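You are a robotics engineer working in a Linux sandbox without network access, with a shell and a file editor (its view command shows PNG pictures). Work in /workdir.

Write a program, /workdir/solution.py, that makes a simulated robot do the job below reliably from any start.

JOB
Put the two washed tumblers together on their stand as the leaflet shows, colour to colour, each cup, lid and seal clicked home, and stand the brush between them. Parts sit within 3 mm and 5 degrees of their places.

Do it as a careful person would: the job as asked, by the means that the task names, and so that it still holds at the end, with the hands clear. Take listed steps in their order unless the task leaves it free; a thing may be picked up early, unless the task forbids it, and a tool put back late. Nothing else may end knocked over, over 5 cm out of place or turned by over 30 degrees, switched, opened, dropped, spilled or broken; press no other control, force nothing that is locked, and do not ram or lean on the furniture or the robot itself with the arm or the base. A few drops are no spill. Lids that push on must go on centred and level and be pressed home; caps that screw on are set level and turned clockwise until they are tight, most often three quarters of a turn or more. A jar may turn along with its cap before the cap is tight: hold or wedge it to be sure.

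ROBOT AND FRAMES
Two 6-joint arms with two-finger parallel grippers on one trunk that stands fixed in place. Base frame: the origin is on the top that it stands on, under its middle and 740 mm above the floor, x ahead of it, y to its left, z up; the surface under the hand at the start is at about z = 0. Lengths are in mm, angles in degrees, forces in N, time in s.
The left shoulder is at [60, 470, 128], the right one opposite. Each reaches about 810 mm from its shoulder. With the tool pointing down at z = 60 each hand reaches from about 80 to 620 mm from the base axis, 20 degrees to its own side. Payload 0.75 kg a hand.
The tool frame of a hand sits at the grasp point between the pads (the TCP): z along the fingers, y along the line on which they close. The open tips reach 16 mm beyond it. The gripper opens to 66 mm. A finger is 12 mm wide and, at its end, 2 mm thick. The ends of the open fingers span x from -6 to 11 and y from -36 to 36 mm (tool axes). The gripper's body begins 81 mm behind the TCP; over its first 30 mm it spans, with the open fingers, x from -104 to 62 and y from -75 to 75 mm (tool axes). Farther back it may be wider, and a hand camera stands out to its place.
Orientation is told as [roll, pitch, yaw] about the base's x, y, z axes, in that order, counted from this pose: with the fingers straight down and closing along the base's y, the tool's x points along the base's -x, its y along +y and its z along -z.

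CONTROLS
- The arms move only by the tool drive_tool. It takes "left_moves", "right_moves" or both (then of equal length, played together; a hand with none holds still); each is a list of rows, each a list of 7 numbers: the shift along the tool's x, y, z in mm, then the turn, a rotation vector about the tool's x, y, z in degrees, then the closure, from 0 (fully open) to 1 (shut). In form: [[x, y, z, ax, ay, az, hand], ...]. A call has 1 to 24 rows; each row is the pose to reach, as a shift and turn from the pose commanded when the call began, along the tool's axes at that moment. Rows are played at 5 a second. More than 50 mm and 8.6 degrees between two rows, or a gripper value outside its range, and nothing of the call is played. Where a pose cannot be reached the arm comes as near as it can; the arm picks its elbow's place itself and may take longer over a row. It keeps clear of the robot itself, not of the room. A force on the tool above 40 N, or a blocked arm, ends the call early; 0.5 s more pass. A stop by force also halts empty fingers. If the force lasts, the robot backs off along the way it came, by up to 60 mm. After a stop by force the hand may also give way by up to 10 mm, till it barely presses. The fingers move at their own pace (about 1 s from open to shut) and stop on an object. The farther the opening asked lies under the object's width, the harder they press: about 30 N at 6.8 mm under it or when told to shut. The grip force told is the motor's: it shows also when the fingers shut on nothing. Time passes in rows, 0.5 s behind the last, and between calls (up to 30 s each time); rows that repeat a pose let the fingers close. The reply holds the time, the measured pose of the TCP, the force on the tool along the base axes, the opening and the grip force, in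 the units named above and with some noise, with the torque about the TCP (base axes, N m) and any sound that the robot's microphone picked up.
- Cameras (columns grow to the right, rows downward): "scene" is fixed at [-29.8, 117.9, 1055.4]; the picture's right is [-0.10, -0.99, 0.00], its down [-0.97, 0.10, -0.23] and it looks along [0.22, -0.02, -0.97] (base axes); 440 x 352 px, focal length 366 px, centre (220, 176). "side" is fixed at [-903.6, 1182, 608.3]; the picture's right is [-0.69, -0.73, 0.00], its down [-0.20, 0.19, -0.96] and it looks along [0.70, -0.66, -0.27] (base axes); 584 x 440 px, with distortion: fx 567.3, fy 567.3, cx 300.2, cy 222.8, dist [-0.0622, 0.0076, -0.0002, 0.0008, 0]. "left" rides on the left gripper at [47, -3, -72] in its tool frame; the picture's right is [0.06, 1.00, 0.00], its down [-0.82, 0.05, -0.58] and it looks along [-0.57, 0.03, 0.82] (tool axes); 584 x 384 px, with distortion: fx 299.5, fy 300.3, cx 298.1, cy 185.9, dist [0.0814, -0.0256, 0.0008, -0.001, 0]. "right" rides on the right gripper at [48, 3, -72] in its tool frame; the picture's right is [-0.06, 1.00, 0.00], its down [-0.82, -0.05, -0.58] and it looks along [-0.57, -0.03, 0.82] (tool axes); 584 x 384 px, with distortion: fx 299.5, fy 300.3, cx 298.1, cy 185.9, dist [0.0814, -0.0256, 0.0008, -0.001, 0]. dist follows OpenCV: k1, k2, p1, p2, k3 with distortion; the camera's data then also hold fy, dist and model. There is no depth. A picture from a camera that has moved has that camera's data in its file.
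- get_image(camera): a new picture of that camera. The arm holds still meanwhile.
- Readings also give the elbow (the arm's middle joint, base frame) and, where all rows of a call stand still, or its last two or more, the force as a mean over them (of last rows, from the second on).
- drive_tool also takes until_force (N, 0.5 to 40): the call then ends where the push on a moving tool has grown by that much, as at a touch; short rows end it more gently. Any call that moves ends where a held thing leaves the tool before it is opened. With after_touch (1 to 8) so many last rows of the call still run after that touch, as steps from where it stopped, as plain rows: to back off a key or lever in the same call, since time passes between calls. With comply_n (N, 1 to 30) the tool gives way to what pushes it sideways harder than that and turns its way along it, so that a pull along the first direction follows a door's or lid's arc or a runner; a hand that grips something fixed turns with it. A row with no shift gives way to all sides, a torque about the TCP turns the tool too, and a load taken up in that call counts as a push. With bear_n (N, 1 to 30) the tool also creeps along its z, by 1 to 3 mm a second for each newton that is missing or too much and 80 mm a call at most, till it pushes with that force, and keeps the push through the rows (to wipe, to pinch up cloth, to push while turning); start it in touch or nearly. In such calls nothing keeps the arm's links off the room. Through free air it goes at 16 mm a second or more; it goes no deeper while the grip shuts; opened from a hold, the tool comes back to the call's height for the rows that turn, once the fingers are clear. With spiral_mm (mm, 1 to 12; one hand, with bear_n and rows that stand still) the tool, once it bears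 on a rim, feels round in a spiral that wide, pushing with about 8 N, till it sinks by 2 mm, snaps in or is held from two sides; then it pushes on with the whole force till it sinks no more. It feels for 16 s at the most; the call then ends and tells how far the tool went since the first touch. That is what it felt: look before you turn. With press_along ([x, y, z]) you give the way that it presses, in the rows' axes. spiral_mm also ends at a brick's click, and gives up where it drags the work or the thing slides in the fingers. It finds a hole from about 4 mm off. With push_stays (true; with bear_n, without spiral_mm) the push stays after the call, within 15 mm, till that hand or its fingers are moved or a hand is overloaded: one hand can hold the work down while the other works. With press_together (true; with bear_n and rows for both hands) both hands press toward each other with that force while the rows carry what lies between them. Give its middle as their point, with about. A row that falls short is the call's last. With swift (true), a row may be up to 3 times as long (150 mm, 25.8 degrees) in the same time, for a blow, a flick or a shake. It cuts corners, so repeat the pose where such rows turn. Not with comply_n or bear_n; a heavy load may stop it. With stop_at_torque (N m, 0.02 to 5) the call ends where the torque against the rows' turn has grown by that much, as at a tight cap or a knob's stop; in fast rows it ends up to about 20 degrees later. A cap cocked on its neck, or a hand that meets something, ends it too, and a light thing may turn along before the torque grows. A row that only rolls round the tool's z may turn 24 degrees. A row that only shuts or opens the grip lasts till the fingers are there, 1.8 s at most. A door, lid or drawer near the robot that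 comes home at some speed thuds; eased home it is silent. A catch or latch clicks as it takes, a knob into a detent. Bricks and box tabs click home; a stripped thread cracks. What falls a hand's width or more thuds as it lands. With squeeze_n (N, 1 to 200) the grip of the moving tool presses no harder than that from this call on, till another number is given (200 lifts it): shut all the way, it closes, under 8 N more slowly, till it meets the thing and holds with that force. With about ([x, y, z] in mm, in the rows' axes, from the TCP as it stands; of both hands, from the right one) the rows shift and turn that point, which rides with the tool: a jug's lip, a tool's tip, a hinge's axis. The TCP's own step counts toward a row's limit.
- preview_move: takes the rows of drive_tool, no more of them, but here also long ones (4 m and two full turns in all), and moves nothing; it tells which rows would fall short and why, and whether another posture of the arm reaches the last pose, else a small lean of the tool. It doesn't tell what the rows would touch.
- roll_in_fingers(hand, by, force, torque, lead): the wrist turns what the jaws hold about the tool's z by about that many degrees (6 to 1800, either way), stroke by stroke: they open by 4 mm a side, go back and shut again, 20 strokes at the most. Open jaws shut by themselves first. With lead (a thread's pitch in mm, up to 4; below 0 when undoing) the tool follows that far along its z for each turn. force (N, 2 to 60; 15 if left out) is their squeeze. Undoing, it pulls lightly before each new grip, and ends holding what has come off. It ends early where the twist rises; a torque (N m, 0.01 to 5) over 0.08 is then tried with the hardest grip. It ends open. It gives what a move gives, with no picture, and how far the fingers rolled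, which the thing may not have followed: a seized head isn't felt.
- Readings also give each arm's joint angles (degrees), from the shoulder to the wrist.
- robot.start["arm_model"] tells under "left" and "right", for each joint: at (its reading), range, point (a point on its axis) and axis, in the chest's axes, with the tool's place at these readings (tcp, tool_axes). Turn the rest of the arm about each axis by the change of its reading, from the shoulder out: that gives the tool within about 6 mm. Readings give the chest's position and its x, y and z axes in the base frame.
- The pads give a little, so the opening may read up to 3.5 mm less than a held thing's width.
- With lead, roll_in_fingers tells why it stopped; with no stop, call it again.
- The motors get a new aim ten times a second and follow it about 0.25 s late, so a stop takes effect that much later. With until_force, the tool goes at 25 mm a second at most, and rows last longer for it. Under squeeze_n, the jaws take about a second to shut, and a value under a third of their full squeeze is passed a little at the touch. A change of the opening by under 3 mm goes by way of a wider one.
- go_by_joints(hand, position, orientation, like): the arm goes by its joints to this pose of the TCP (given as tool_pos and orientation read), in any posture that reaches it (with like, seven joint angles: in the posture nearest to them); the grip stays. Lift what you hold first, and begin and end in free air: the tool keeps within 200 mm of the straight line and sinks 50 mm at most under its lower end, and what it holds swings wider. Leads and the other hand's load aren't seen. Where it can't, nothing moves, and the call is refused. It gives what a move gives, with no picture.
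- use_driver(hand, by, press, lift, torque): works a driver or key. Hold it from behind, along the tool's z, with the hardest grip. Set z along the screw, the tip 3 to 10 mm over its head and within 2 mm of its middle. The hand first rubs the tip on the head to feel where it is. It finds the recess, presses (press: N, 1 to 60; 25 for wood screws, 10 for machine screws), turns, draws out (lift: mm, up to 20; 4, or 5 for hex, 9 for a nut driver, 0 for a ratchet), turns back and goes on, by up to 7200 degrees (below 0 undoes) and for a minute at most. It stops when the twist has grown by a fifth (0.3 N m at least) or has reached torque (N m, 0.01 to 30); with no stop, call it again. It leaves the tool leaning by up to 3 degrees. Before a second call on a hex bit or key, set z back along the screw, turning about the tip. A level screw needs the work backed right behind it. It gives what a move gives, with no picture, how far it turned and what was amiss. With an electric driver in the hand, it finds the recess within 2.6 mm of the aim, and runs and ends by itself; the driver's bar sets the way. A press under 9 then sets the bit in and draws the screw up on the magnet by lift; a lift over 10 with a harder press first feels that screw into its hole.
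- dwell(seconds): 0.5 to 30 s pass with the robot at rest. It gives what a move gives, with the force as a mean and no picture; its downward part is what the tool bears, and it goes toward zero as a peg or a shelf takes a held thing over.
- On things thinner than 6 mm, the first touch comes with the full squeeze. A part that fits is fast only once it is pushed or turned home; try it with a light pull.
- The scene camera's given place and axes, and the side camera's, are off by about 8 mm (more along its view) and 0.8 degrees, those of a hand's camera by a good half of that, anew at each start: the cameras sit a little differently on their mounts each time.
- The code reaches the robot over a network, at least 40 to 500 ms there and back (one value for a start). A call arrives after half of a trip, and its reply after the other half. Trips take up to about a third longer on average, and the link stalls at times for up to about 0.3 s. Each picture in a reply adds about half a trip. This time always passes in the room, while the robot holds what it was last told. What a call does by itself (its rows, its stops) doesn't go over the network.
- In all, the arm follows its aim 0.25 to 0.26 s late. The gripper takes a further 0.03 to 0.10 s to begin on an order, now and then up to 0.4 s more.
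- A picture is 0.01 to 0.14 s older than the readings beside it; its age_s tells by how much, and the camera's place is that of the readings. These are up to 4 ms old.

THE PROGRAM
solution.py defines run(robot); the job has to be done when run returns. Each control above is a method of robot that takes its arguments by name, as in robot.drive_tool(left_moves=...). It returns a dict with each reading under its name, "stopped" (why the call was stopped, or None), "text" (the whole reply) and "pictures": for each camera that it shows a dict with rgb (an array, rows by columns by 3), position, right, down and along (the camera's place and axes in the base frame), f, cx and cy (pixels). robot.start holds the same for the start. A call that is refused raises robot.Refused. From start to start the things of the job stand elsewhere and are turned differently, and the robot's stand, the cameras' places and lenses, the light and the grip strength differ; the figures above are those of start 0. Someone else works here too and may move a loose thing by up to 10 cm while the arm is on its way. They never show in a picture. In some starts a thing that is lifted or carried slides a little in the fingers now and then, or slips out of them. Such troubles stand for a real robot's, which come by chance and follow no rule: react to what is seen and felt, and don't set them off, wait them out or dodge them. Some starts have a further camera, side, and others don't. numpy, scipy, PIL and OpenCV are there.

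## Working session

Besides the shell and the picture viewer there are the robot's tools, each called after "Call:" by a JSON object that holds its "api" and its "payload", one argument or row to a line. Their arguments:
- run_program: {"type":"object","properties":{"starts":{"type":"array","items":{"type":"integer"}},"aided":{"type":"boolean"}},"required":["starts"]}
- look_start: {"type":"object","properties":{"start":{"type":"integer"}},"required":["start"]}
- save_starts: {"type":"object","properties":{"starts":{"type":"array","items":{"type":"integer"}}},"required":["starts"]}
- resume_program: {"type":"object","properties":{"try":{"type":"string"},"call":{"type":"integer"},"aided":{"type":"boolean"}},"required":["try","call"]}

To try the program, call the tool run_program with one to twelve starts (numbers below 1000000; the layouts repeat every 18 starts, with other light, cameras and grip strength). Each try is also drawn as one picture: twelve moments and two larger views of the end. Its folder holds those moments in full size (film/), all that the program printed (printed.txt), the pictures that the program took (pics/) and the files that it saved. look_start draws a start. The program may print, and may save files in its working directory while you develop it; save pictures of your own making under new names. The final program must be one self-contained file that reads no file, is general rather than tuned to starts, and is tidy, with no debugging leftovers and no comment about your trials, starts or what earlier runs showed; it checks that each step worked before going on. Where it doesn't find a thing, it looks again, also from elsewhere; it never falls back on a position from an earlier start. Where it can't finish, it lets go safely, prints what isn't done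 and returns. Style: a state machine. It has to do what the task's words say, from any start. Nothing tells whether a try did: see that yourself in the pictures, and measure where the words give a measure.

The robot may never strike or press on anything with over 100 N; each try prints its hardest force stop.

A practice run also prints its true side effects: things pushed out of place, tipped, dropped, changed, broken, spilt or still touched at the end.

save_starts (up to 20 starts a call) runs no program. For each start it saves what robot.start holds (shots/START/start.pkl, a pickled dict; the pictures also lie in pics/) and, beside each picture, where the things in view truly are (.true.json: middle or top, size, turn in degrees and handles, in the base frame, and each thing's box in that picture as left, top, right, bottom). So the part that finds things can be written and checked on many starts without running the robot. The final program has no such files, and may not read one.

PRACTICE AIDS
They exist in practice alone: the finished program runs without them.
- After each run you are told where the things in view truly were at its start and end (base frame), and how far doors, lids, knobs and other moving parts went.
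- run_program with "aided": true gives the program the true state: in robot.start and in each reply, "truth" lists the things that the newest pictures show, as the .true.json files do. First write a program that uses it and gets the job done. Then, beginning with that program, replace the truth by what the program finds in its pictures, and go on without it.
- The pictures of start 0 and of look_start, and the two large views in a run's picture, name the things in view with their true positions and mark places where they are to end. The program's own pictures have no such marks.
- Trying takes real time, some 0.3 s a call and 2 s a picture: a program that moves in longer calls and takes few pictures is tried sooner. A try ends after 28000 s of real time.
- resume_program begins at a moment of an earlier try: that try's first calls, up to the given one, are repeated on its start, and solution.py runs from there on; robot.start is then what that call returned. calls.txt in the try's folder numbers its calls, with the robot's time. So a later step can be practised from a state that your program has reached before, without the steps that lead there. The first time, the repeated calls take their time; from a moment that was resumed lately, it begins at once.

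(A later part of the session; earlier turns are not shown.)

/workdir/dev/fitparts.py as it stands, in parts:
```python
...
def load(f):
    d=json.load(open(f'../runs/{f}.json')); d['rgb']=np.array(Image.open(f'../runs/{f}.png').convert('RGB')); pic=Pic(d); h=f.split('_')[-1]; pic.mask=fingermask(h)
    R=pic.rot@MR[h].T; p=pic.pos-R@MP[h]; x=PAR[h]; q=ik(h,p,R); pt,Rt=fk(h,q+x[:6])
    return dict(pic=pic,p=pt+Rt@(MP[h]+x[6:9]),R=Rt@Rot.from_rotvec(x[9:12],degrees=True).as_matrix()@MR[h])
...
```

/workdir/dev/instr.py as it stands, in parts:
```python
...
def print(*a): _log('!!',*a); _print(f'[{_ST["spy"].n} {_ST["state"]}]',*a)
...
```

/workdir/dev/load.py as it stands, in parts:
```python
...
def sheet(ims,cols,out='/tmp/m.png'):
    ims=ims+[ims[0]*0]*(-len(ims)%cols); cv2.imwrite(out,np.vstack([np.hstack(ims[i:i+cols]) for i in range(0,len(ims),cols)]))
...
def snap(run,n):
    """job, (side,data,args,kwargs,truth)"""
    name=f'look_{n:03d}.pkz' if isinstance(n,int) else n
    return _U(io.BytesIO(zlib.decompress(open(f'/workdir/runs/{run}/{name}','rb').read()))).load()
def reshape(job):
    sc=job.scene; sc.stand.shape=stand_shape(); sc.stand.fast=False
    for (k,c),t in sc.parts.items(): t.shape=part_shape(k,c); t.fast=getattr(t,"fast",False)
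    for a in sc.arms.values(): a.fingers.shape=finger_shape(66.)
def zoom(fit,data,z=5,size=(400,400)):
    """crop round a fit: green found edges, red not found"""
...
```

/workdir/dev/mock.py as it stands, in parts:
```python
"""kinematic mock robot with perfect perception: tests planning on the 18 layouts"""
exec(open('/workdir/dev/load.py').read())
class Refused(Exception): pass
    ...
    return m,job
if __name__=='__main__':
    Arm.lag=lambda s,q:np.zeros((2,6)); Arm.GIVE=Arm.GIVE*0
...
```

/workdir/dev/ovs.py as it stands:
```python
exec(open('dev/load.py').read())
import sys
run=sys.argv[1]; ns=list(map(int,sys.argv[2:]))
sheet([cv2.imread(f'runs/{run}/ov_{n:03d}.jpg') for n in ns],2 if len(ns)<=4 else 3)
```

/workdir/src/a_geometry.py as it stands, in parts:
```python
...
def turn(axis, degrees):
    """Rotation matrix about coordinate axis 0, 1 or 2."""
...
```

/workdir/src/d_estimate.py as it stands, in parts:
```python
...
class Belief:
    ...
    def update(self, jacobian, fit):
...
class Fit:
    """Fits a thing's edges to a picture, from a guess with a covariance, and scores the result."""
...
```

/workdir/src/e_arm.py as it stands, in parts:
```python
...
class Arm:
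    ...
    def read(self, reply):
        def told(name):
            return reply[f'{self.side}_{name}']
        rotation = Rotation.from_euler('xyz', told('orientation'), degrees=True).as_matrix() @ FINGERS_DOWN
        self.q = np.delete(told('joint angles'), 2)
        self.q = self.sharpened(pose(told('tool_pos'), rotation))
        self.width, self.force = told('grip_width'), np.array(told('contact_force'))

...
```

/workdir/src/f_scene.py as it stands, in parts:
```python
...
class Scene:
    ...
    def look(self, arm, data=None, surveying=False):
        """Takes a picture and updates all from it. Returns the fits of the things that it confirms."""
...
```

```bash
cd /workdir; python3 - <<'E'
import pickle
for s in (1,3,4,6,8,15):
    L=pickle.load(open(f'runs/021_start{s}/log.pkl','rb'))
    g=[]
    for n,k,kw,r in L:
        for side in ('left','right'):
            if k=='drive_tool' and side+'_moves' in kw and r[side+'_gripper_force']>5 and kw.get('squeeze_n'): g.append((side[0],r[side+'_grip_width'],round(r[side+'_gripper_force'])))
    print(s,g[:14])
    for n,k,kw,r in L:
        if r['stopped']: print('   ',n,r['stopped'],'|',r['text'][:300].replace('\n',' / '))
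E
```

```text
1 [('l', 57.7, 31), ('r', 56.8, 30), ('l', 56.3, 29), ('l', 56.8, 30), ('l', 57.1, 30), ('l', 56.8, 30), ('l', 56.3, 30), ('r', 58.0, 30), ('l', 25.8, 30), ('l', 56.3, 30), ('l', 57.1, 30), ('l', 56.3, 29), ('l', 25.8, 30), ('r', 25.5, 30)]
3 [('r', 56.8, 33), ('r', 56.9, 33), ('l', 56.6, 33), ('l', 57.2, 34), ('l', 57.6, 33), ('l', 56.6, 33), ('r', 57.9, 33), ('r', 56.3, 32), ('l', 25.4, 33), ('r', 25.4, 34), ('r', 56.4, 33), ('r', 6.6, 33), ('r', 6.5, 33), ('r', 6.2, 33)]
4 [('r', 57.2, 33), ('r', 57.5, 33), ('r', 56.4, 32), ('l', 57.2, 33), ('r', 57.7, 33), ('r', 56.4, 33), ('r', 57.7, 33), ('r', 57.7, 34), ('r', 57.7, 32), ('r', 56.7, 32), ('r', 57.7, 33), ('r', 56.9, 33), ('l', 25.2, 33), ('r', 25.5, 33)]
6 [('r', 57.8, 21), ('l', 57.8, 21), ('l', 57.2, 21), ('l', 57.0, 21), ('l', 57.4, 21), ('r', 57.2, 20), ('r', 57.6, 21), ('r', 57.4, 21), ('r', 57.2, 21), ('r', 57.4, 21), ('r', 57.4, 21), ('r', 57.2, 21), ('r', 57.4, 21), ('r', 57.6, 21)]
    94 stopped in row 2 (left hand): the held thing left the tool; the commanded pose is now the measured one | clock: 152.2 / left_tool_pos: [286.4, 179.6, 140.4] / left_orientation: [2.1, -28.4, -61.1] / left_contact_force: [-0.5, -0.8, -0.7] / left_ft_torque: [-0.02, -0.05, -0.02] / left_grip_width: 0.0 / left_gripper_force: 16.6 / left_joint angles: [50.5, -11.7, 0.0, 124.8, 4.6, 38.7, -13.0] / left_elbow: [58.9, 472.0, 
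    119 stopped in row 7 (left hand): the held thing left the tool; the commanded pose is now the measured one | clock: 201.8 / left_tool_pos: [313.4, 65.7, 161.0] / left_orientation: [1.2, -27.2, -65.4] / left_contact_force: [1.9, -1.7, -0.1] / left_ft_torque: [0.0, 0.01, -0.06] / left_grip_width: 0.0 / left_gripper_force: 16.6 / left_joint angles: [56.8, 7.2, 0.0, 98.1, 3.6, 47.6, -10.2] / left_elbow: [113.0, 389.0, 417.9] / 
8 [('r', 56.8, 33), ('r', 57.5, 33), ('r', 56.8, 33), ('l', 56.8, 33), ('r', 57.1, 33), ('r', 57.1, 33), ('r', 25.7, 34), ('r', 57.3, 33), ('r', 6.6, 33)]
    82 stopped in row 11 (right hand): the held thing left the tool; the commanded pose is now the measured one | clock: 123.8 / left_tool_pos: [288.0, 461.2, 245.5] / left_orientation: [-4.8, 14.0, -2.4] / left_contact_force: [1.0, 0.0, 1.3] / left_ft_torque: [0.03, 0.03, 0.02] / left_grip_width: 66.0 / left_gripper_force: 0.0 / left_joint angles: [-1.2, -15.5, 0.0, 104.5, 4.1, 105.3, -2.5] / left_elbow: [37.0, 469.9, 432.9] / 
15 [('r', 57.6, 26), ('r', 57.6, 26), ('r', 57.3, 26), ('l', 56.7, 26), ('r', 57.3, 26), ('r', 57.9, 26), ('r', 57.3, 26), ('l', 25.8, 26), ('r', 25.8, 26), ('r', 25.8, 26), ('r', 6.6, 26), ('r', 6.3, 26)]
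```

```bash
cd /workdir; awk '/insert orange lid/{f=1} /prepare teal seal/{f=0} f' runs/021_start4/log.txt | grep -v 'look\|prepare\|grasp' | cut -c1-150 | sed -n 1,95p
```

```text
  [205 t330] insert orange lid est [ 0.36  0.42 12.88] axis [0.06 0.03] true [0, 1, 14]
      #206 t332 r z146.5 F[0.5, -0.3, 1.6] w57.7 true [362, -156, 134] t0 rel [1, 0, 10]  
      #207 t333 r z141.2 F[-0.3, 0.1, 1.2] w57.7 true [361, -156, 128] t0 rel [0, 0, 4]  
      #208 t334 r z138.0 F[-0.8, 1.3, 4.6] w57.7 true [361, -156, 125] t0 rel [0, -1, 1]  
      #209 t335 r z137.3 F[-1.4, -1.3, 13.4] w57.7 true [361, -154, 125] t0 rel [0, 1, 1]  
      #210 t336 r z137.4 F[-0.6, -1.8, 10.5] w57.7 true [361, -155, 125] t1 rel [0, 0, 1]  
      #211 t337 r z137.2 F[0.2, -1.3, 14.8] w57.7 true [361, -155, 125] t1 rel [0, 0, 1]  
      #212 t338 r z137.2 F[-1.2, -0.6, 17.4] w57.7 true [361, -154, 125] t1 rel [0, 1, 1]  
      #213 t339 r z137.1 F[0.2, -1.8, 17.9] w57.7 true [361, -155, 125] t1 rel [0, 0, 1]  
      #214 t340 r z137.1 F[-1.1, -1.5, 16.7] w57.7 true [361, -155, 125] t1 rel [0, 0, 1]  
      #215 t341 r z137.1 F[1.1, -0.1, 20.2] w57.7 true [361, -155, 124] t1 rel [0, 0, 0]  
      #216 t342 r z137.0 F[0.1, -0.5, 21.6] w57.7 true [361, -155, 124] t1 rel [0, 0, 0]  
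      #217 t343 r z136.9 F[-0.3, -1.0, 25.5] w57.7 true [361, -155, 124] t1 rel [0, 0, 0]  
      #218 t344 r z136.8 F[0.2, 0.9, 29.2] w57.7 true [361, -155, 124] t1 rel [0, 0, 0]  
  [218 t344] release orange lid est [ 0.14  1.59 -1.45] axis [-0.04 -0.7 ] true [0, 0, 0]
      #219 t345 r z137.6 F[-0.3, -1.1, 3.6] w57.7 true [361, -155, 125] t1 rel [0, 0, 1]  
      #220 t346 r z137.7 F[-0.8, -0.9, -0.3] w66.0 true [361, -155, 124] t0  
      #221 t348 r z171.8 F[0.8, 0.5, -0.9] w66.0 true [361, -155, 124] t0  
  [221 t348] check orange lid 
  [223 t348] choose orange lid err [0.57 1.48 0.74]
  [223 t348] approach orange lid right lean 0 cost 1 spot None
      #226 t353 r z155.9 F[0.4, 0.1, 0.8] w66.0 true [361, -155, 124] t0  
      #227 t354 r z138.2 F[-0.2, 0.2, 1.4] w66.0 true [361, -155, 124] t0  
      #228 t356 r z137.4 F[1.2, 0.1, 6.1] w57.7 true [361, -155, 124] t0  
  [228 t356] tighten orange lid pad off [-0.43  0.6  -0.88]
      #229 t357 r z137.4 F[0.6, -0.4, 6.2] w57.7 true [361, -155, 124] t0  
      #230 t358 r z137.4 F[1.0, 0.4, 8.7] w57.7 true [361, -155, 124] t0  
      #231 t359 r z137.3 F[0.4, -0.2, 9.0] w57.7 true [361, -155, 124] t0  
      #232 t360 r z137.3 F[0.1, 0.0, 11.4] w57.7 true [361, -155, 124] t0  
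      #233 t361 r z137.2 F[0.3, -0.2, 13.4] w57.7 true [361, -155, 124] t0  
      #234 t362 r z137.2 F[0.9, 2.8, 16.4] w57.7 true [361, -155, 124] t0  
      #235 t363 r z137.1 F[1.3, -0.4, 16.1] w57.7 true [361, -155, 124] t0  
      #236 t364 r z137.1 F[1.7, 1.8, 20.7] w57.7 true [361, -155, 124] t0  
      #237 t365 r z137.0 F[0.9, 0.8, 19.6] w57.7 true [361, -155, 124] t0  
      #238 t366 r z137.5 F[0.2, -0.6, 2.8] w57.7 true [361, -155, 124] t0  
      #239 t367 r z137.7 F[0.6, -0.4, -1.0] w66.0 true [361, -155, 124] t0  SNAP
      #240 t369 r z171.4 F[0.9, 1.2, -1.2] w66.0 true [361, -155, 124] t0  
  [240 t369] choose orange lid err [0.59 1.42 0.85]
  [240 t369] approach orange lid right lean 0 cost 1 spot None
      #243 t372 r z157.0 F[0.2, -0.4, 1.3] w66.0 true [361, -155, 124] t0  
      #244 t374 r z138.8 F[0.1, 0.0, 1.1] w66.0 true [361, -155, 124] t0  
      #245 t375 r z137.7 F[0.0, 0.2, 5.7] w57.7 true [362, -156, 124] t0  
  [245 t375] tighten orange lid pad off [-0.16  0.54 -0.56]
      #246 t376 r z137.5 F[0.0, -0.4, 5.4] w57.7 true [362, -156, 124] t0  POP
      #247 t377 r z137.4 F[0.1, 0.0, 7.5] w57.7 true [361, -156, 124] t0  
      #248 t378 r z137.3 F[-0.3, -0.1, 10.8] w57.7 true [361, -156, 124] t0  
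      #249 t379 r z137.3 F[1.3, 1.1, 14.7] w57.7 true [361, -156, 124] t0  
      #250 t380 r z137.3 F[0.1, -0.2, 13.7] w57.7 true [361, -156, 124] t0  
      #251 t381 r z137.2 F[0.8, 1.5, 17.0] w57.7 true [361, -156, 124] t0  
      #252 t382 r z137.2 F[-0.4, 0.1, 17.2] w57.7 true [361, -156, 124] t0  
      #253 t383 r z137.1 F[1.1, 1.4, 20.1] w57.7 true [361, -156, 124] t0  
      #254 t384 r z137.1 F[0.3, -0.4, 19.2] w57.7 true [361, -156, 124] t0  
      #255 t385 r z137.5 F[0.7, -0.7, 0.0] w57.7 true [361, -156, 124] t0  
      #256 t387 r z137.1 F[2.0, 2.5, 0.0] w66.0 true [360, -156, 124] t0  
      #257 t388 r z174.4 F[1.0, -0.2, -0.3] w66.0 true [360, -156, 124] t0  
  [257 t388] choose orange lid err [0.59 1.39 0.9 ]
  [257 t388] approach orange cup right lean 0 cost 1 spot None
      #260 t392 r z157.1 F[-0.4, 0.0, 0.7] w66.0 true [360, -156, 69] t0  
      #261 t394 r z118.3 F[0.2, -0.4, 1.0] w66.0 true [360, -156, 69] t0  
      #262 t395 r z117.7 F[0.7, -0.1, 7.4] w56.7 true [361, -156, 69] t0  SNAP
  [262 t395] tighten orange cup pad off [0.31 1.52 0.2 ]
      #263 t396 r z117.9 F[0.3, 0.1, -1.6] w56.7 true [361, -156, 69] t0  
      #264 t397 r z118.0 F[-0.4, -1.1, -0.3] w66.0 true [361, -156, 69] t0  
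      #265 t399 r z172.6 F[1.0, 0.7, -1.1] w66.0 true [361, -156, 69] t0  
  [265 t399] choose orange cup err [0. 0. 0.]
  [265 t399] approach orange lid right lean 0 cost 1 spot None
      #268 t403 r z157.9 F[-0.3, 0.5, 1.0] w66.0 true [361, -156, 124] t0  
      #269 t404 r z138.8 F[0.5, 0.2, 1.4] w66.0 true [361, -156, 124] t0  
      #270 t405 r z137.3 F[-0.4, -0.1, 0.4] w66.0 true [361, -156, 124] t0  
      #271 t407 r z137.1 F[0.1, -0.2, 1.0] w57.7 true [361, -157, 125] t0  POP
  [271 t407] tighten orange lid pad off [-1.9  -0.57 -1.05]
      #272 t408 r z137.0 F[0.8, 1.2, 2.3] w57.7 true [361, -157, 124] t0  
      #273 t409 r z136.9 F[0.5, -0.5, 4.0] w57.7 true [361, -157, 124] t0  
      #274 t410 r z136.7 F[1.4, 2.0, 10.7] w57.7 true [361, -156, 124] t0  
      #275 t411 r z136.7 F[0.1, 1.2, 9.1] w57.7 true [360, -157, 124] t0  
      #276 t412 r z136.6 F[2.5, 2.5, 12.0] w57.7 true [361, -157, 124] t0  
      #277 t413 r z135.3 F[2.9, 1.8, 11.5] w57.7 true [360, -157, 123] t0  SNAP, POP
      #278 t414 r z135.6 F[0.4, 0.3, 4.1] w57.7 true [361, -156, 123] t0  
      #279 t416 r z135.7 F[0.1, -1.0, -0.8] w66.0 true [361, -156, 123] t0  
      #280 t417 r z172.3 F[-0.3, 0.0, -1.4] w66.0 true [361, -156, 123] t0  
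  [280 t417] choose orange lid err [0. 0. 0.]
  [280 t417] approach orange cup right lean 0 cost 1 spot None
      #283 t421 r z156.9 F[-0.4, 0.9, 0.5] w66.0 true [361, -156, 69] t0  
      #284 t422 r z117.6 F[0.3, 0.1, 1.2] w66.0 true [361, -156, 69] t0  
      #285 t424 r z116.7 F[-0.2, 0.6, 7.6] w56.9 true [361, -156, 69] t0  SNAP
  [285 t424] tighten orange cup pad off [-0.33  0.08 -0.96]
      #286 t425 r z116.8 F[0.3, -0.6, -2.3] w56.9 true [361, -157, 69] t0  
      #287 t427 r z116.9 F[0.1, 0.6, -0.6] w66.0 true [361, -156, 69] t0  
      #288 t429 r z171.7 F[0.8, 1.5, -1.8] w66.0 true [361, -156, 69] t0  
  [288 t429] choose orange cup err [0. 0. 0.]
```

```bash
cd /workdir; awk '/insert orange lid/{f=1} /prepare orange seal/{f=0} f' runs/021_start6/log.txt | grep -v 'look\|prepare\|grasp\|approach' | cut -c1-120 | sed -n 1,62p; for s in 1 3 4 6 8 15; do grep -h 'release.*lid\|release.*seal' runs/021_start$s/log.txt | cut -c1-110; done
```

```text
  [277 t478] insert orange lid est [0.09 0.07 9.36] axis [-0.02 -0.  ] true [-1, 0, 9]
      #278 t479 r z137.8 F[2.5, 5.4, 0.3] w57.2 true [293, -3, 126] t0 rel [-1, 0, 2]  
      #279 t480 r z137.4 F[1.5, 2.9, 4.2] w57.2 true [294, -3, 125] t1 rel [0, 0, 1]  
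      #280 t481 r z137.4 F[-0.4, 1.0, 4.4] w57.2 true [294, -3, 125] t1 rel [0, 0, 1]  
      #281 t482 r z137.5 F[-0.3, 0.9, 3.3] w57.2 true [293, -3, 125] t1 rel [-1, 0, 1]  
      #282 t483 r z137.5 F[0.3, -0.1, 7.1] w57.2 true [294, -3, 125] t1 rel [0, 0, 1]  
      #283 t484 r z137.4 F[1.4, 1.0, 4.3] w57.2 true [294, -4, 125] t1 rel [0, -1, 1]  
      #284 t485 r z137.3 F[-1.1, -1.3, 7.5] w57.2 true [294, -3, 125] t1 rel [0, 0, 1]  
      #285 t486 r z137.3 F[1.0, 1.2, 11.6] w57.2 true [294, -3, 125] t1 rel [0, 0, 1]  
      #286 t487 r z137.4 F[-0.1, -0.3, 10.9] w57.2 true [294, -4, 125] t1 rel [0, 0, 1]  
      #287 t488 r z137.3 F[0.4, 2.2, 16.1] w57.2 true [294, -4, 125] t1 rel [0, -1, 1]  
      #288 t489 r z137.0 F[-1.8, -0.5, 16.3] w57.2 true [294, -5, 125] t0 rel [0, -1, 1]  
  [288 t489] release orange lid est [ 1.49 -1.63  1.51] axis [-0.68 -0.55] true [0, -1, 1]
      #289 t490 r z137.3 F[-0.4, -0.5, 2.4] w57.2 true [294, -4, 125] t1 rel [0, 0, 1]  
      #290 t491 r z136.4 F[1.2, 3.5, 0.4] w65.9 true [294, -3, 124] t0  
      #291 t493 r z170.7 F[-2.4, -4.1, -1.3] w65.9 true [294, -3, 124] t0  
  [291 t493] check orange lid 
  [293 t493] choose orange lid err [0.79 1.1  0.75]
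      #297 t503 r z156.0 F[1.9, 5.2, 1.4] w65.9 true [294, -3, 124] t0  
      #298 t504 r z156.1 F[2.5, 3.4, 0.0] w65.9 true [294, -3, 124] t0  
      #299 t506 r z138.7 F[0.7, -0.2, 1.2] w65.9 true [294, -3, 124] t0  
      #300 t507 r z137.0 F[0.1, -1.0, 2.2] w57.6 true [294, -4, 124] t0  
  [300 t507] tighten orange lid pad off [ 0.07 -0.34 -1.36]
      #301 t508 r z137.0 F[-2.0, -2.0, 3.9] w57.6 true [294, -3, 124] t0  
      #302 t509 r z136.9 F[-1.3, 0.4, 6.1] w57.6 true [294, -3, 124] t0  
      #303 t510 r z136.8 F[0.1, 1.4, 11.6] w57.6 true [294, -3, 124] t0  
      #304 t511 r z136.8 F[0.1, 0.6, 12.8] w57.6 true [294, -3, 124] t0  
      #305 t512 r z136.8 F[-1.0, -1.7, 13.5] w57.6 true [294, -3, 124] t0  
      #306 t513 r z136.6 F[-0.6, -0.9, 14.2] w57.6 true [294, -3, 124] t0  
      #307 t514 r z136.5 F[0.9, 1.2, 17.2] w57.6 true [294, -3, 124] t0  
      #308 t515 r z136.2 F[0.3, 1.2, 15.6] w57.6 true [294, -3, 124] t0  
      #309 t516 r z134.2 F[1.3, 3.6, 16.6] w57.6 true [293, -4, 124] t0  
      #310 t517 r z134.2 F[0.2, 2.1, 1.1] w57.6 true [293, -4, 124] t0  
      #311 t519 r z133.3 F[1.8, 3.5, 0.3] w65.9 true [293, -4, 124] t0  SNAP
      #312 t520 r z173.7 F[0.0, 1.0, -1.2] w65.9 true [293, -4, 124] t0  
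  [312 t520] choose orange lid err [0.39 1.45 0.68]
      #315 t524 r z154.7 F[-0.3, -0.6, -0.6] w65.9 true [293, -4, 124] t0  
      #316 t526 r z163.7 F[-0.1, 0.9, -1.3] w65.9 true [293, -4, 124] t0  
      #317 t527 r z159.2 F[1.4, 3.6, 0.4] w65.9 true [293, -4, 124] t0  
      #318 t528 r z157.4 F[2.1, 4.1, 1.5] w65.9 true [293, -4, 124] t0  
      #319 t530 r z138.0 F[0.9, 0.1, 1.3] w65.9 true [293, -4, 124] t0  
      #320 t531 r z137.7 F[-1.3, -1.7, 1.7] w57.4 true [294, -4, 124] t0  
  [320 t531] tighten orange lid pad off [ 0.08  0.08 -0.66]
      #321 t532 r z137.7 F[-1.0, -0.1, 9.5] w57.4 true [294, -4, 124] t0  
      #322 t533 r z137.7 F[-0.6, -1.6, 7.8] w57.4 true [294, -4, 124] t0  
      #323 t534 r z137.6 F[-0.3, -0.9, 7.9] w57.4 true [294, -4, 124] t0  
      #324 t535 r z137.6 F[1.1, 0.6, 14.5] w57.4 true [294, -4, 124] t0  
      #325 t536 r z137.6 F[-0.8, -0.8, 10.9] w57.4 true [293, -4, 124] t0  
      #326 t537 r z137.5 F[0.0, 0.6, 14.7] w57.4 true [293, -4, 124] t0  
      #327 t538 r z137.5 F[0.9, 1.8, 18.6] w57.4 true [293, -4, 124] t0  
      #328 t539 r z137.5 F[0.4, 0.9, 18.5] w57.4 true [293, -4, 124] t0  
      #329 t540 r z137.4 F[0.1, -0.1, 18.6] w57.4 true [293, -4, 124] t0  
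      #330 t541 r z137.6 F[-0.7, -0.1, -1.5] w57.4 true [293, -4, 124] t0  
      #331 t542 r z137.7 F[0.1, 0.0, -0.3] w65.9 true [293, -4, 124] t0  
      #332 t544 r z172.6 F[0.3, 0.9, -1.9] w65.9 true [293, -4, 124] t0  
  [332 t544] choose orange lid err [0.26 1.53 0.7 ]
      #335 t548 r z158.0 F[2.0, 3.8, 0.8] w65.9 true [293, -4, 124] t0  
      #336 t548 r z158.2 F[0.9, 3.7, -0.4] w65.9 true [293, -4, 124] t0  
      #337 t550 r z140.3 F[0.4, -0.1, 1.1] w65.9 true [293, -4, 124] t0  
      #338 t551 r z138.3 F[0.5, 0.3, 0.7] w65.9 true [293, -4, 124] t0  
      #339 t553 r z138.1 F[-0.1, -0.8, 5.3] w57.2 true [294, -4, 124] t0  
  [339 t553] tighten orange lid pad off [ 0.12 -0.39 -0.25]
  [159 t258] release teal lid est [-1.7  -2.57  3.52] axis [-0.18  0.23] true [0, 0, 1]
  [207 t329] release orange lid est [0.16 0.91 0.13] axis [-0.25 -0.5 ] true [0, 0, -1]
  [281 t437] release teal seal est [ 0.39 -0.36 -1.06] axis [-0.71  0.65] true [0, 1, 0]
  [353 t546] release orange seal est [-1.1  -0.69  0.55] axis [-0.3   0.25] true [0, 0, -1]
  [724 t1144] release teal lid est [ 2.42  1.29 -5.68] axis [0.34 0.66] true [-1, 1, 0]
  [171 t239] release teal lid est [-1.99  1.73  0.99] axis [-0.54 -0.34] true [0, 1, 0]
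  [212 t294] release orange lid est [ 0.98  0.72 -2.23] axis [ 0.17 -0.22] true [1, 1, -1]
  [252 t348] release teal seal est [-0.31 -0.31  0.15] axis [-0.3   0.71] true [0, 0, 0]
  [276 t383] release orange seal est [1.74 1.08 0.07] axis [0.17 0.04] true [0, 0, 0]
  [175 t277] release teal lid est [ 0.41  1.32 -0.64] axis [-0.25 -0.3 ] true [0, 1, -1]
  [218 t344] release orange lid est [ 0.14  1.59 -1.45] axis [-0.04 -0.7 ] true [0, 0, 0]
  [310 t471] release teal seal est [-0.15 -0.28  0.17] axis [-0.15  0.13] true [0, 0, 0]
  [334 t513] release orange seal est [ 0.87  0.92 -0.25] axis [-0.14 -0.2 ] true [1, 0, 0]
  [288 t489] release orange lid est [ 1.49 -1.63  1.51] axis [-0.68 -0.55] true [0, -1, 1]
  [301 t470] release orange lid est [ 0.75  1.24 -0.86] axis [-0.28 -0.55] true [1, 0, 0]
  [332 t514] release orange seal est [ 0.08  1.19 -0.16] axis [-0.65 -0.18] true [0, 0, 0]
  [155 t283] release teal lid est [0.6  0.86 0.  ] axis [-0.62 -0.55] true [0, 0, -1]
  [190 t341] release orange lid est [-0.57 -0.8  -1.57] axis [-0.6  -0.34] true [0, 0, 0]
  [224 t401] release teal seal est [-0.07  0.69  0.07] axis [0.1  0.18] true [-162, 192, -126]
  [250 t451] release teal seal est [-0.35  0.07 -2.58] axis [-0.14 -0.12] true [0, 0, 0]
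  [274 t497] release orange seal est [ 0.35  1.11 -0.55] axis [-0.44 -0.32] true [0, 0, 0]
```

```bash
cd /workdir; for s in 6 4 3 15 8; do echo == $s; awk '/^  \[/{st=$3" "$4" "$5} /SNAP|POP/{print st, $0}' runs/021_start$s/log.txt | sed 's/  */ /g; s/F\[[^ ]* [^ ]* /F/; s/true \[[0-9-]*, [0-9-]*,//; s/rel.*\]//' | cut -c1-90; done
```

```text
== 6
insert orange cup #253 t436 l z115.8 F4.0] w57.4  69] t1  SNAP
tighten orange lid #311 t519 r z133.3 F0.3] w65.9  124] t0 SNAP
tighten orange lid #340 t554 r z137.8 F3.2] w57.4  124] t0 POP
tighten orange lid #349 t563 r z137.8 F2.1] w57.2  124] t0 SNAP
grasp orange lid #387 t610 r z138.1 F2.9] w57.2  124] t0 POP
tighten orange lid #398 t622 r z138.0 F0.6] w65.9  124] t0 SNAP
tighten orange lid #440 t674 r z137.7 F3.2] w57.4  124] t0 POP
tighten orange lid #442 t676 r z137.6 F11.6] w57.2  124] t0 SNAP
== 4
insert teal cup #122 t185 r z120.4 F3.7] w56.4  69] t1  SNAP
insert orange cup #150 t231 l z112.7 F0.0] w56.7  69] t1  SNAP
insert teal lid #175 t277 r z139.2 F7.4] w57.7  123] t1  SNAP, POP
grasp teal cup #187 t296 r z116.3 F4.9] w56.4  69] t1 SNAP
tighten orange lid #239 t367 r z137.7 F-1.0] w66.0  124] t0 SNAP
tighten orange lid #246 t376 r z137.5 F5.4] w57.7  124] t0 POP
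grasp orange cup #262 t395 r z117.7 F7.4] w56.7  69] t0 SNAP
grasp orange lid #271 t407 r z137.1 F1.0] w57.7  125] t0 POP
tighten orange lid #277 t413 r z135.3 F11.5] w57.7  123] t0 SNAP, POP
grasp orange cup #285 t424 r z116.7 F7.6] w56.9  69] t0 SNAP
insert teal seal #310 t471 l z149.4 F4.0] w25.2  136] t0  SNAP
insert orange seal #334 t513 r z151.3 F6.8] w25.5  136] t1  SNAP, POP
grasp orange cup #347 t530 r z116.8 F2.5] w56.9  69] t1 SNAP
== 3
insert teal cup #109 t159 l z118.7 F0.9] w56.6  69] t0  SNAP
insert orange cup #137 t200 l z116.3 F4.3] w57.2  69] t0  SNAP
insert teal lid #171 t239 l z136.4 F14.2] w57.6  123] t1  SNAP, POP
grasp teal cup #186 t257 l z117.0 F4.7] w56.6  69] t1 SNAP
insert orange lid #212 t294 r z137.7 F13.3] w57.9  123] t1  SNAP, POP
grasp orange cup #223 t309 r z116.4 F8.3] w56.3  69] t0 SNAP
insert teal seal #252 t348 l z152.6 F4.4] w25.4  136] t0  SNAP
insert orange seal #276 t383 r z153.1 F12.4] w25.4  136] t1  SNAP, POP
grasp orange cup #289 t400 r z115.1 F8.1] w56.4  69] t0 SNAP
== 15
insert teal cup #95 t175 r z121.9 F4.0] w57.3  69] t0  SNAP
insert orange cup #124 t227 l z117.6 F4.2] w56.7  69] t0  SNAP
insert teal lid #155 t283 r z140.6 F12.2] w57.3  123] t0  SNAP
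insert orange lid #190 t341 r z138.5 F11.7] w57.9  123] t0  SNAP, POP
grasp orange cup #203 t362 r z116.4 F1.1] w57.3  69] t0 SNAP
insert teal seal #250 t451 r z153.1 F3.5] w25.8  136] t1  SNAP
insert orange seal #274 t497 r z154.2 F4.7] w25.8  136] t0  SNAP
== 8
insert orange cup #277 t434 l z118.3 F4.9] w56.8  69] t1  SNAP
insert orange lid #301 t470 r z138.7 F10.9] w57.1  123] t1  SNAP, POP
grasp orange cup #312 t485 r z117.9 F9.0] w57.1  69] t0 SNAP
insert orange seal #332 t514 r z151.6 F10.7] w25.7  136] t1  SNAP, POP
grasp orange cup #343 t525 r z117.8 F6.5] w57.3  69] t0 SNAP
```

```bash
cd /workdir; for s in 3 6; do echo == $s; grep -B22 -m1 'boot: it does not go in' runs/021_start$s/log.txt | cut -c1-175; done; echo; grep -v '^      #' runs/021_start3/log.txt | awk '/prepare brush/{f=1} f' | sed 's/\(tboo\|oboo\|tcup\|ocup\|tlid\|olid\|tsea\|osea\):[^ ]* //g' | cut -c1-150 | head -24
```

```text
== 3
  [18 t29] approach teal boot right lean -10 cost 7 spot None
    look 11 right 0.2s sta:73[1,-3,5] tboo:100[1,-5,0]
  [21 t37] grasp teal boot 
      #22 t39 r z48.4 F[0.8, 1.8, 2.1] w66.0 true [474, -108, 15] t0  
      #23 t40 r z51.7 F[0.7, 0.6, -1.0] w66.0 true [474, -108, 15] t0  
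      #24 t41 r z52.3 F[2.4, 3.1, 0.1] w66.0 true [474, -108, 15] t0  
      #25 t43 r z30.8 F[0.7, 0.7, 1.3] w66.0 true [474, -108, 15] t0  
      #26 t44 r z30.1 F[0.6, 0.7, 6.9] w56.8 true [474, -108, 15] t0  
  [26 t44] lift teal boot pad off [ 0.64  0.21 -1.74]
      #27 t46 r z60.2 F[0.8, 1.0, -2.1] w56.8 true [473, -109, 45] t0  
  [27 t46] carry teal boot 
  [29 t56] aim teal boot 
    look 12 right 0.2s tboo:100[1,-5,1] oboo:95[1,-2,0]
    look 13 left 0.3s sta:79[0,-3,6] tboo:81[1,-3,0] oboo:91[0,-1,0] tcup:86[2,-3,-1] ocup:92[3,-2,0] olid:60[-1,-5,0] osea:78[-2,-3,-1]
      #32 t58 r z64.4 F[-0.7, -2.1, 0.0] w56.8 true [360, -49, 50] t1 rel [-1, 0, 23]  
      #33 t59 r z60.8 F[0.3, 1.1, 0.7] w56.8 true [360, -48, 47] t1 rel [-1, 1, 20]  
  [33 t59] insert teal boot est [-0.51  0.26 17.18] axis [ 0.1  -0.13] true [-1, 1, 20]
      #34 t60 r z55.5 F[-0.9, -0.4, 0.7] w56.8 true [361, -48, 41] t1 rel [0, 1, 14]  
      #35 t61 r z52.2 F[-1.6, -1.8, 2.6] w56.8 true [361, -47, 38] t1 rel [0, 2, 11]  
      #36 t62 r z52.0 F[-1.5, -1.7, 4.6] w56.8 true [361, -47, 38] t1 rel [0, 2, 11]  
      #37 t62 r z51.7 F[-2.3, -4.4, 8.0] w56.8 true [361, -47, 38] t1 rel [0, 2, 11]  
      #38 t63 r z51.4 F[-0.9, -1.9, 12.5] w56.7 true [361, -48, 37] t1 rel [0, 1, 10]  
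!! teal boot: it does not go in
== 6
  [18 t33] approach teal boot right lean 0 cost 3 spot None
    look 11 right 0.2s sta:73[1,-1,6] tboo:96[1,-3,0] osea:85[1,-2,-1]
  [20 t38] grasp teal boot 
      #21 t40 r z51.4 F[0.1, 1.0, 1.5] w65.9 true [151, -254, 15] t0  
      #22 t41 r z32.6 F[-0.3, 0.3, 1.8] w65.9 true [151, -254, 15] t0  
      #23 t43 r z31.8 F[0.5, -1.1, 3.4] w57.8 true [151, -254, 15] t0  
  [23 t43] lift teal boot pad off [ 0.37 -0.82 -0.31]
      #24 t44 r z65.8 F[-0.1, 0.6, -2.1] w57.8 true [152, -254, 49] t0  
  [24 t44] carry teal boot 
  [26 t51] aim teal boot 
    look 12 right 0.2s sta:91[1,-1,6] tboo:94[0,-2,2]
    look 13 left 0.3s sta:80[1,-1,6] tboo:74[0,1,2] olid:70[1,-2,0] osea:98[1,-2,-1] ostr:87[1,-2,0] bru:83[1,-3,0]
      #29 t54 r z62.3 F[0.4, -0.4, 1.3] w57.8 true [280, -117, 45] t1 rel [-1, -4, 18]  
      #30 t55 r z57.0 F[0.9, 0.1, 0.4] w57.8 true [281, -116, 40] t1 rel [0, -3, 13]  
  [30 t55] insert teal boot est [-0.35  0.4  15.24] axis [0.16 0.14] true [0, -3, 13]
      #31 t56 r z54.4 F[-0.2, 1.2, 4.0] w57.8 true [281, -115, 38] t1 rel [0, -2, 11]  
      #32 t57 r z53.2 F[0.5, 1.3, 5.4] w57.8 true [281, -115, 36] t2 rel [0, -2, 9]  
      #33 t58 r z52.1 F[0.5, 2.6, 6.6] w57.6 true [281, -114, 35] t4 rel [0, -1, 8]  
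      #34 t59 r z51.4 F[2.0, 3.4, 6.4] w57.6 true [281, -114, 35] t5 rel [0, -1, 8]  
      #35 t60 r z50.9 F[2.7, 6.0, 8.0] w57.6 true [281, -113, 34] t6 rel [0, 0, 7]  
      #36 t61 r z50.5 F[2.9, 6.8, 7.3] w57.6 true [281, -113, 34] t6 rel [0, 1, 7]  
      #37 t62 r z50.1 F[3.5, 6.3, 7.5] w57.6 true [281, -114, 34] t7 rel [0, 0, 7]  
!! teal boot: it does not go in

  [351 t483] prepare brush 
  [351 t483] approach brush right lean 70 cost 8 spot None
    look 68 right 0.2s bru:76[-1,-5,0]
  [354 t492] grasp brush 
  [358 t497] lift brush pad off [-0.69 -0.54 -1.55]
  [359 t498] carry brush 
  [362 t513] aim brush 
    look 69 right 0.2s 
    look 70 left 0.4s sta:78[0,-3,5] tstr:65[0,0,1] ostr:68[0,-3,2] bru:MISS[2,-4,2]
!! brush: it does not show in the fingers
  [364 t513] recover brush 
  [364 t513] withdraw brush 
  [365 t515] carry brush 
  [366 t516] aim brush 
    look 71 right 0.2s bru:MISS[2,-5,0]
    look 72 left 0.4s sta:80[0,-3,5] tstr:67[0,0,1] ostr:71[0,-3,1] bru:MISS[2,-5,0]
!! brush: it does not show in the fingers
  [368 t516] recover brush 
  [368 t516] withdraw brush 
  [368 t516] carry brush 
  [369 t518] aim brush 
    look 73 right 0.2s bru:MISS[2,-5,0]
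    look 74 left 0.4s sta:80[0,-3,5] tstr:70[0,0,1] ostr:73[0,-3,1] bru:MISS[2,-4,0]
!! brush: it does not show in the fingers
```

```bash
cd /workdir; cat > dev/replay.py <<'E'
exec(open('/workdir/dev/load.py').read())
def replay(run,n,names=None,z=5):
    job,(side,data,a,k,truth)=snap(run,n); reshape(job); sc=job.scene; arm=sc.arms[side]
    fits=[]; old=Fit.solve
    def f(s):
        r=old(s); fits.append(s); return r
    Fit.solve=f
    try: got=sc.look(arm,data,*a,**k)
    finally: Fit.solve=old
    ims=[]
    for ft in fits:
        if ft.usable and (not names or ft.thing.name in names):
            print(n,side,ft.thing.name,'step',ft.step,'sd',np.sqrt(np.diag(ft.cov)),'e/p/s %.2f %.2f %.2f scale %.2f'%(ft.edge,ft.paint,ft.shown,ft.scale)); ims.append(zoom(ft,data,z))
    return job,ims,truth
if __name__=='__main__':
    ims=[]
    for spec in sys.argv[1:]:
        run,n,names=spec.split(':'); ims+=replay(run,int(n),names.split(',') if names else None)[1]
    sheet(ims,min(len(ims),4))
E
python3 dev/replay.py "021_start6:12:teal boot,stand" "021_start6:13:teal boot,stand" "021_start3:70:brush" "021_start3:71:brush"
```

```text
12 right stand step [-0.35 -0.3   0.23 -0.02 -0.07  0.14] sd [0.81 0.98 0.68 0.18 0.19 0.15] e/p/s 0.91 1.00 0.65 scale 1.97
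12 right teal boot step [ 0.38  0.4   0.66 -0.27 -0.22 -0.  ] sd [1.21 2.05 2.12 1.96 1.39 1.12] e/p/s 0.94 1.00 0.83 scale 2.93
13 left stand step [-0.37  0.65 -0.53  0.01 -0.05 -0.15] sd [2.22 1.9  2.18 0.25 0.37 0.29] e/p/s 0.80 1.00 0.88 scale 1.27
13 left teal boot step [ 0.01  0.06 -0.27  0.07 -0.16 -0.03] sd [0.25 0.33 0.37 0.32 0.32 1.13] e/p/s 0.51 1.00 0.60 scale 1.09
13 left teal boot step [ 1.46  3.51  0.12  0.77 -0.4  -0.  ] sd [2.65 4.52 4.02 7.26 4.52 3.21] e/p/s 0.74 1.00 0.57 scale 1.09
70 left brush step [24.07 -6.09  2.43 -1.89 -6.69 -0.02] sd [6.27 3.25 2.3  1.13 2.13 1.14] e/p/s 0.24 0.59 0.54 scale 1.44
70 left brush step [27.45 -7.22 -8.31 -2.37 -8.24  0.02] sd [23.21  8.92  4.62  3.21  8.28  3.21] e/p/s 0.23 0.64 0.57 scale 1.44
```

View /tmp/m.png

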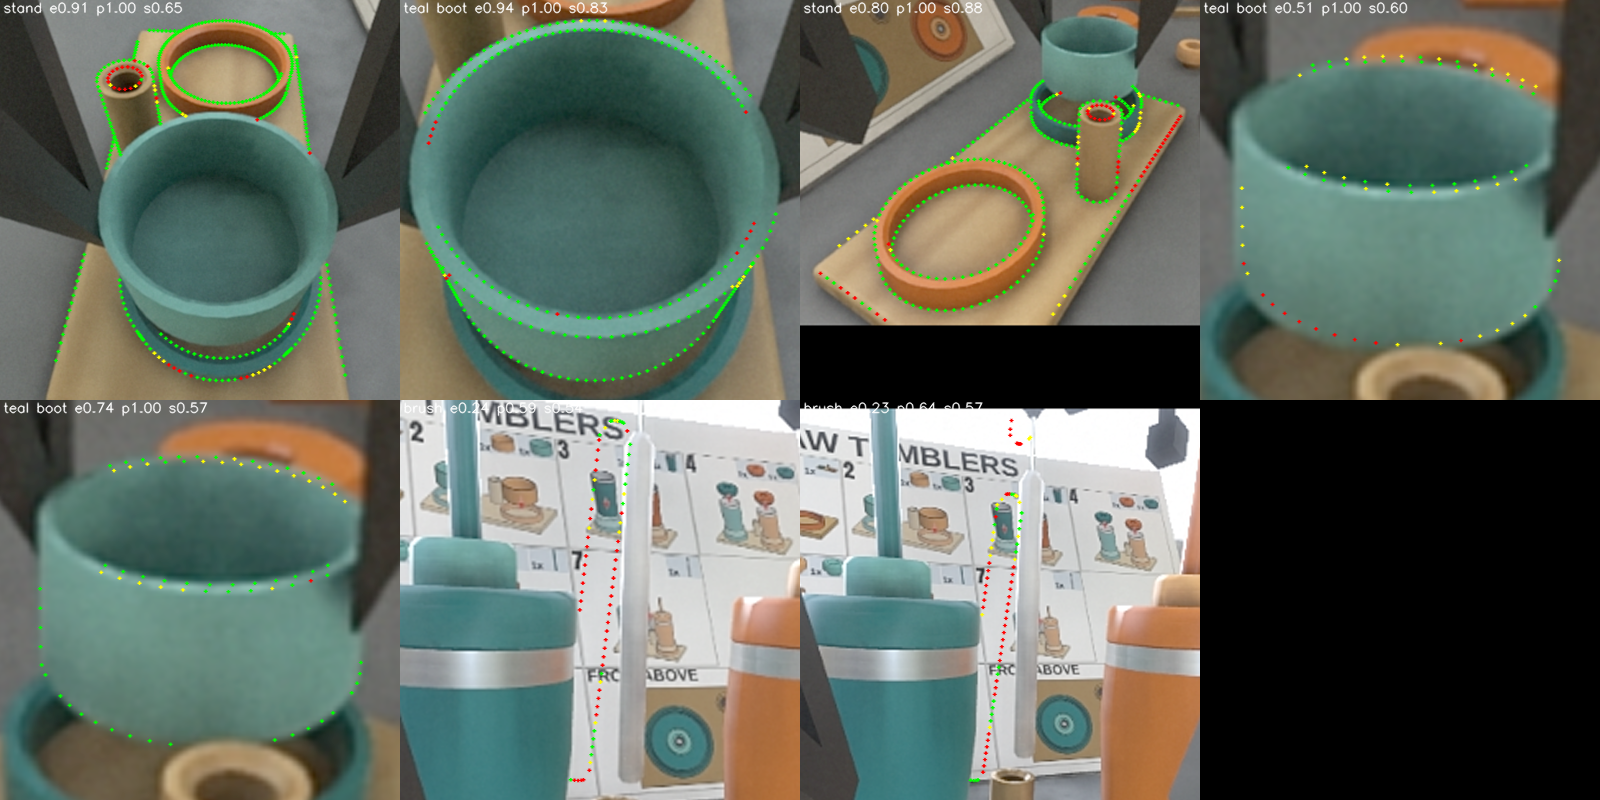

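```bash
cd /workdir
python3 - <<'E'
exec(open('dev/load.py').read())
L=pickle.load(open('runs/021_start6/log.pkl','rb'))
for n,k,kw,r in L:
    if k=='get_image': print(sorted(r)); break
for s in (1,6,15,4,3):
    L=pickle.load(open(f'runs/021_start{s}/log.pkl','rb')); T={}
    for n,k,kw,r in L:
        t=r.get('truth'); 
        if t: T.update({x['name']:x for x in (t['things'] if isinstance(t,dict) else t)})
    st=T['tumbler stand']
    f=lambda n:(np.round(turn(2,-st['yaw'])@(np.array(T[n]['centre'])-np.array(st['centre'])*[1,1,0]),1).tolist(),T[n]['tilt'])
    print(s,[(n,f(n)) for n in ('straw brush','teal straw','orange straw','teal straw seal','orange straw seal')])
print(T['straw rest'])
E
```

```text
['stopped', 'taken', 'text', 'truth']
1 [('straw brush', ([15.4, 38.2, 99.0], 0)), ('teal straw', ([-54.7, -5.8, 106.0], 0)), ('orange straw', ([54.6, -7.2, 106.0], 1)), ('teal straw seal', ([-55.7, -6.9, 136.0], 0)), ('orange straw seal', ([55.6, -7.1, 136.0], 0))]
6 [('straw brush', ([1.3, 30.4, 99.0], 0)), ('teal straw', ([-379.5, -76.8, 18.0], 90)), ('orange straw', ([-310.6, -22.0, 18.0], 90)), ('teal straw seal', ([427.4, 146.2, 10.0], 0)), ('orange straw seal', ([-183.4, 24.8, 10.0], 0))]
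15 [('straw brush', ([0.4, 31.4, 99.0], 0)), ('teal straw', ([-54.7, -7.3, 106.0], 1)), ('orange straw', ([-225.9, -206.7, 18.0], 90)), ('teal straw seal', ([-55.2, -6.4, 136.0], 0)), ('orange straw seal', ([56.3, -5.6, 136.0], 0))]
4 [('straw brush', ([128.4, -310.6, 19.0], 90)), ('teal straw', ([-54.8, -4.7, 106.0], 0)), ('orange straw', ([80.7, -306.7, 18.0], 90)), ('teal straw seal', ([-55.7, -5.1, 136.0], 0)), ('orange straw seal', ([57.1, -5.2, 136.0], 0))]
3 [('straw brush', ([-52.0, 91.0, 11.0], 95)), ('teal straw', ([-55.0, -5.0, 106.0], 1)), ('orange straw', ([55.0, -6.0, 106.0], 0)), ('teal straw seal', ([-57.0, -5.0, 136.0], 0)), ('orange straw seal', ([56.0, -6.0, 136.0], 0))]
{'name': 'straw rest', 'centre': [350.0, -463.0, 10.0], 'size': [130.0, 90.0, 19.0], 'yaw': -77.0, 'tilt': 0, 'foot_top_z': [0.0, 19.0]}
```

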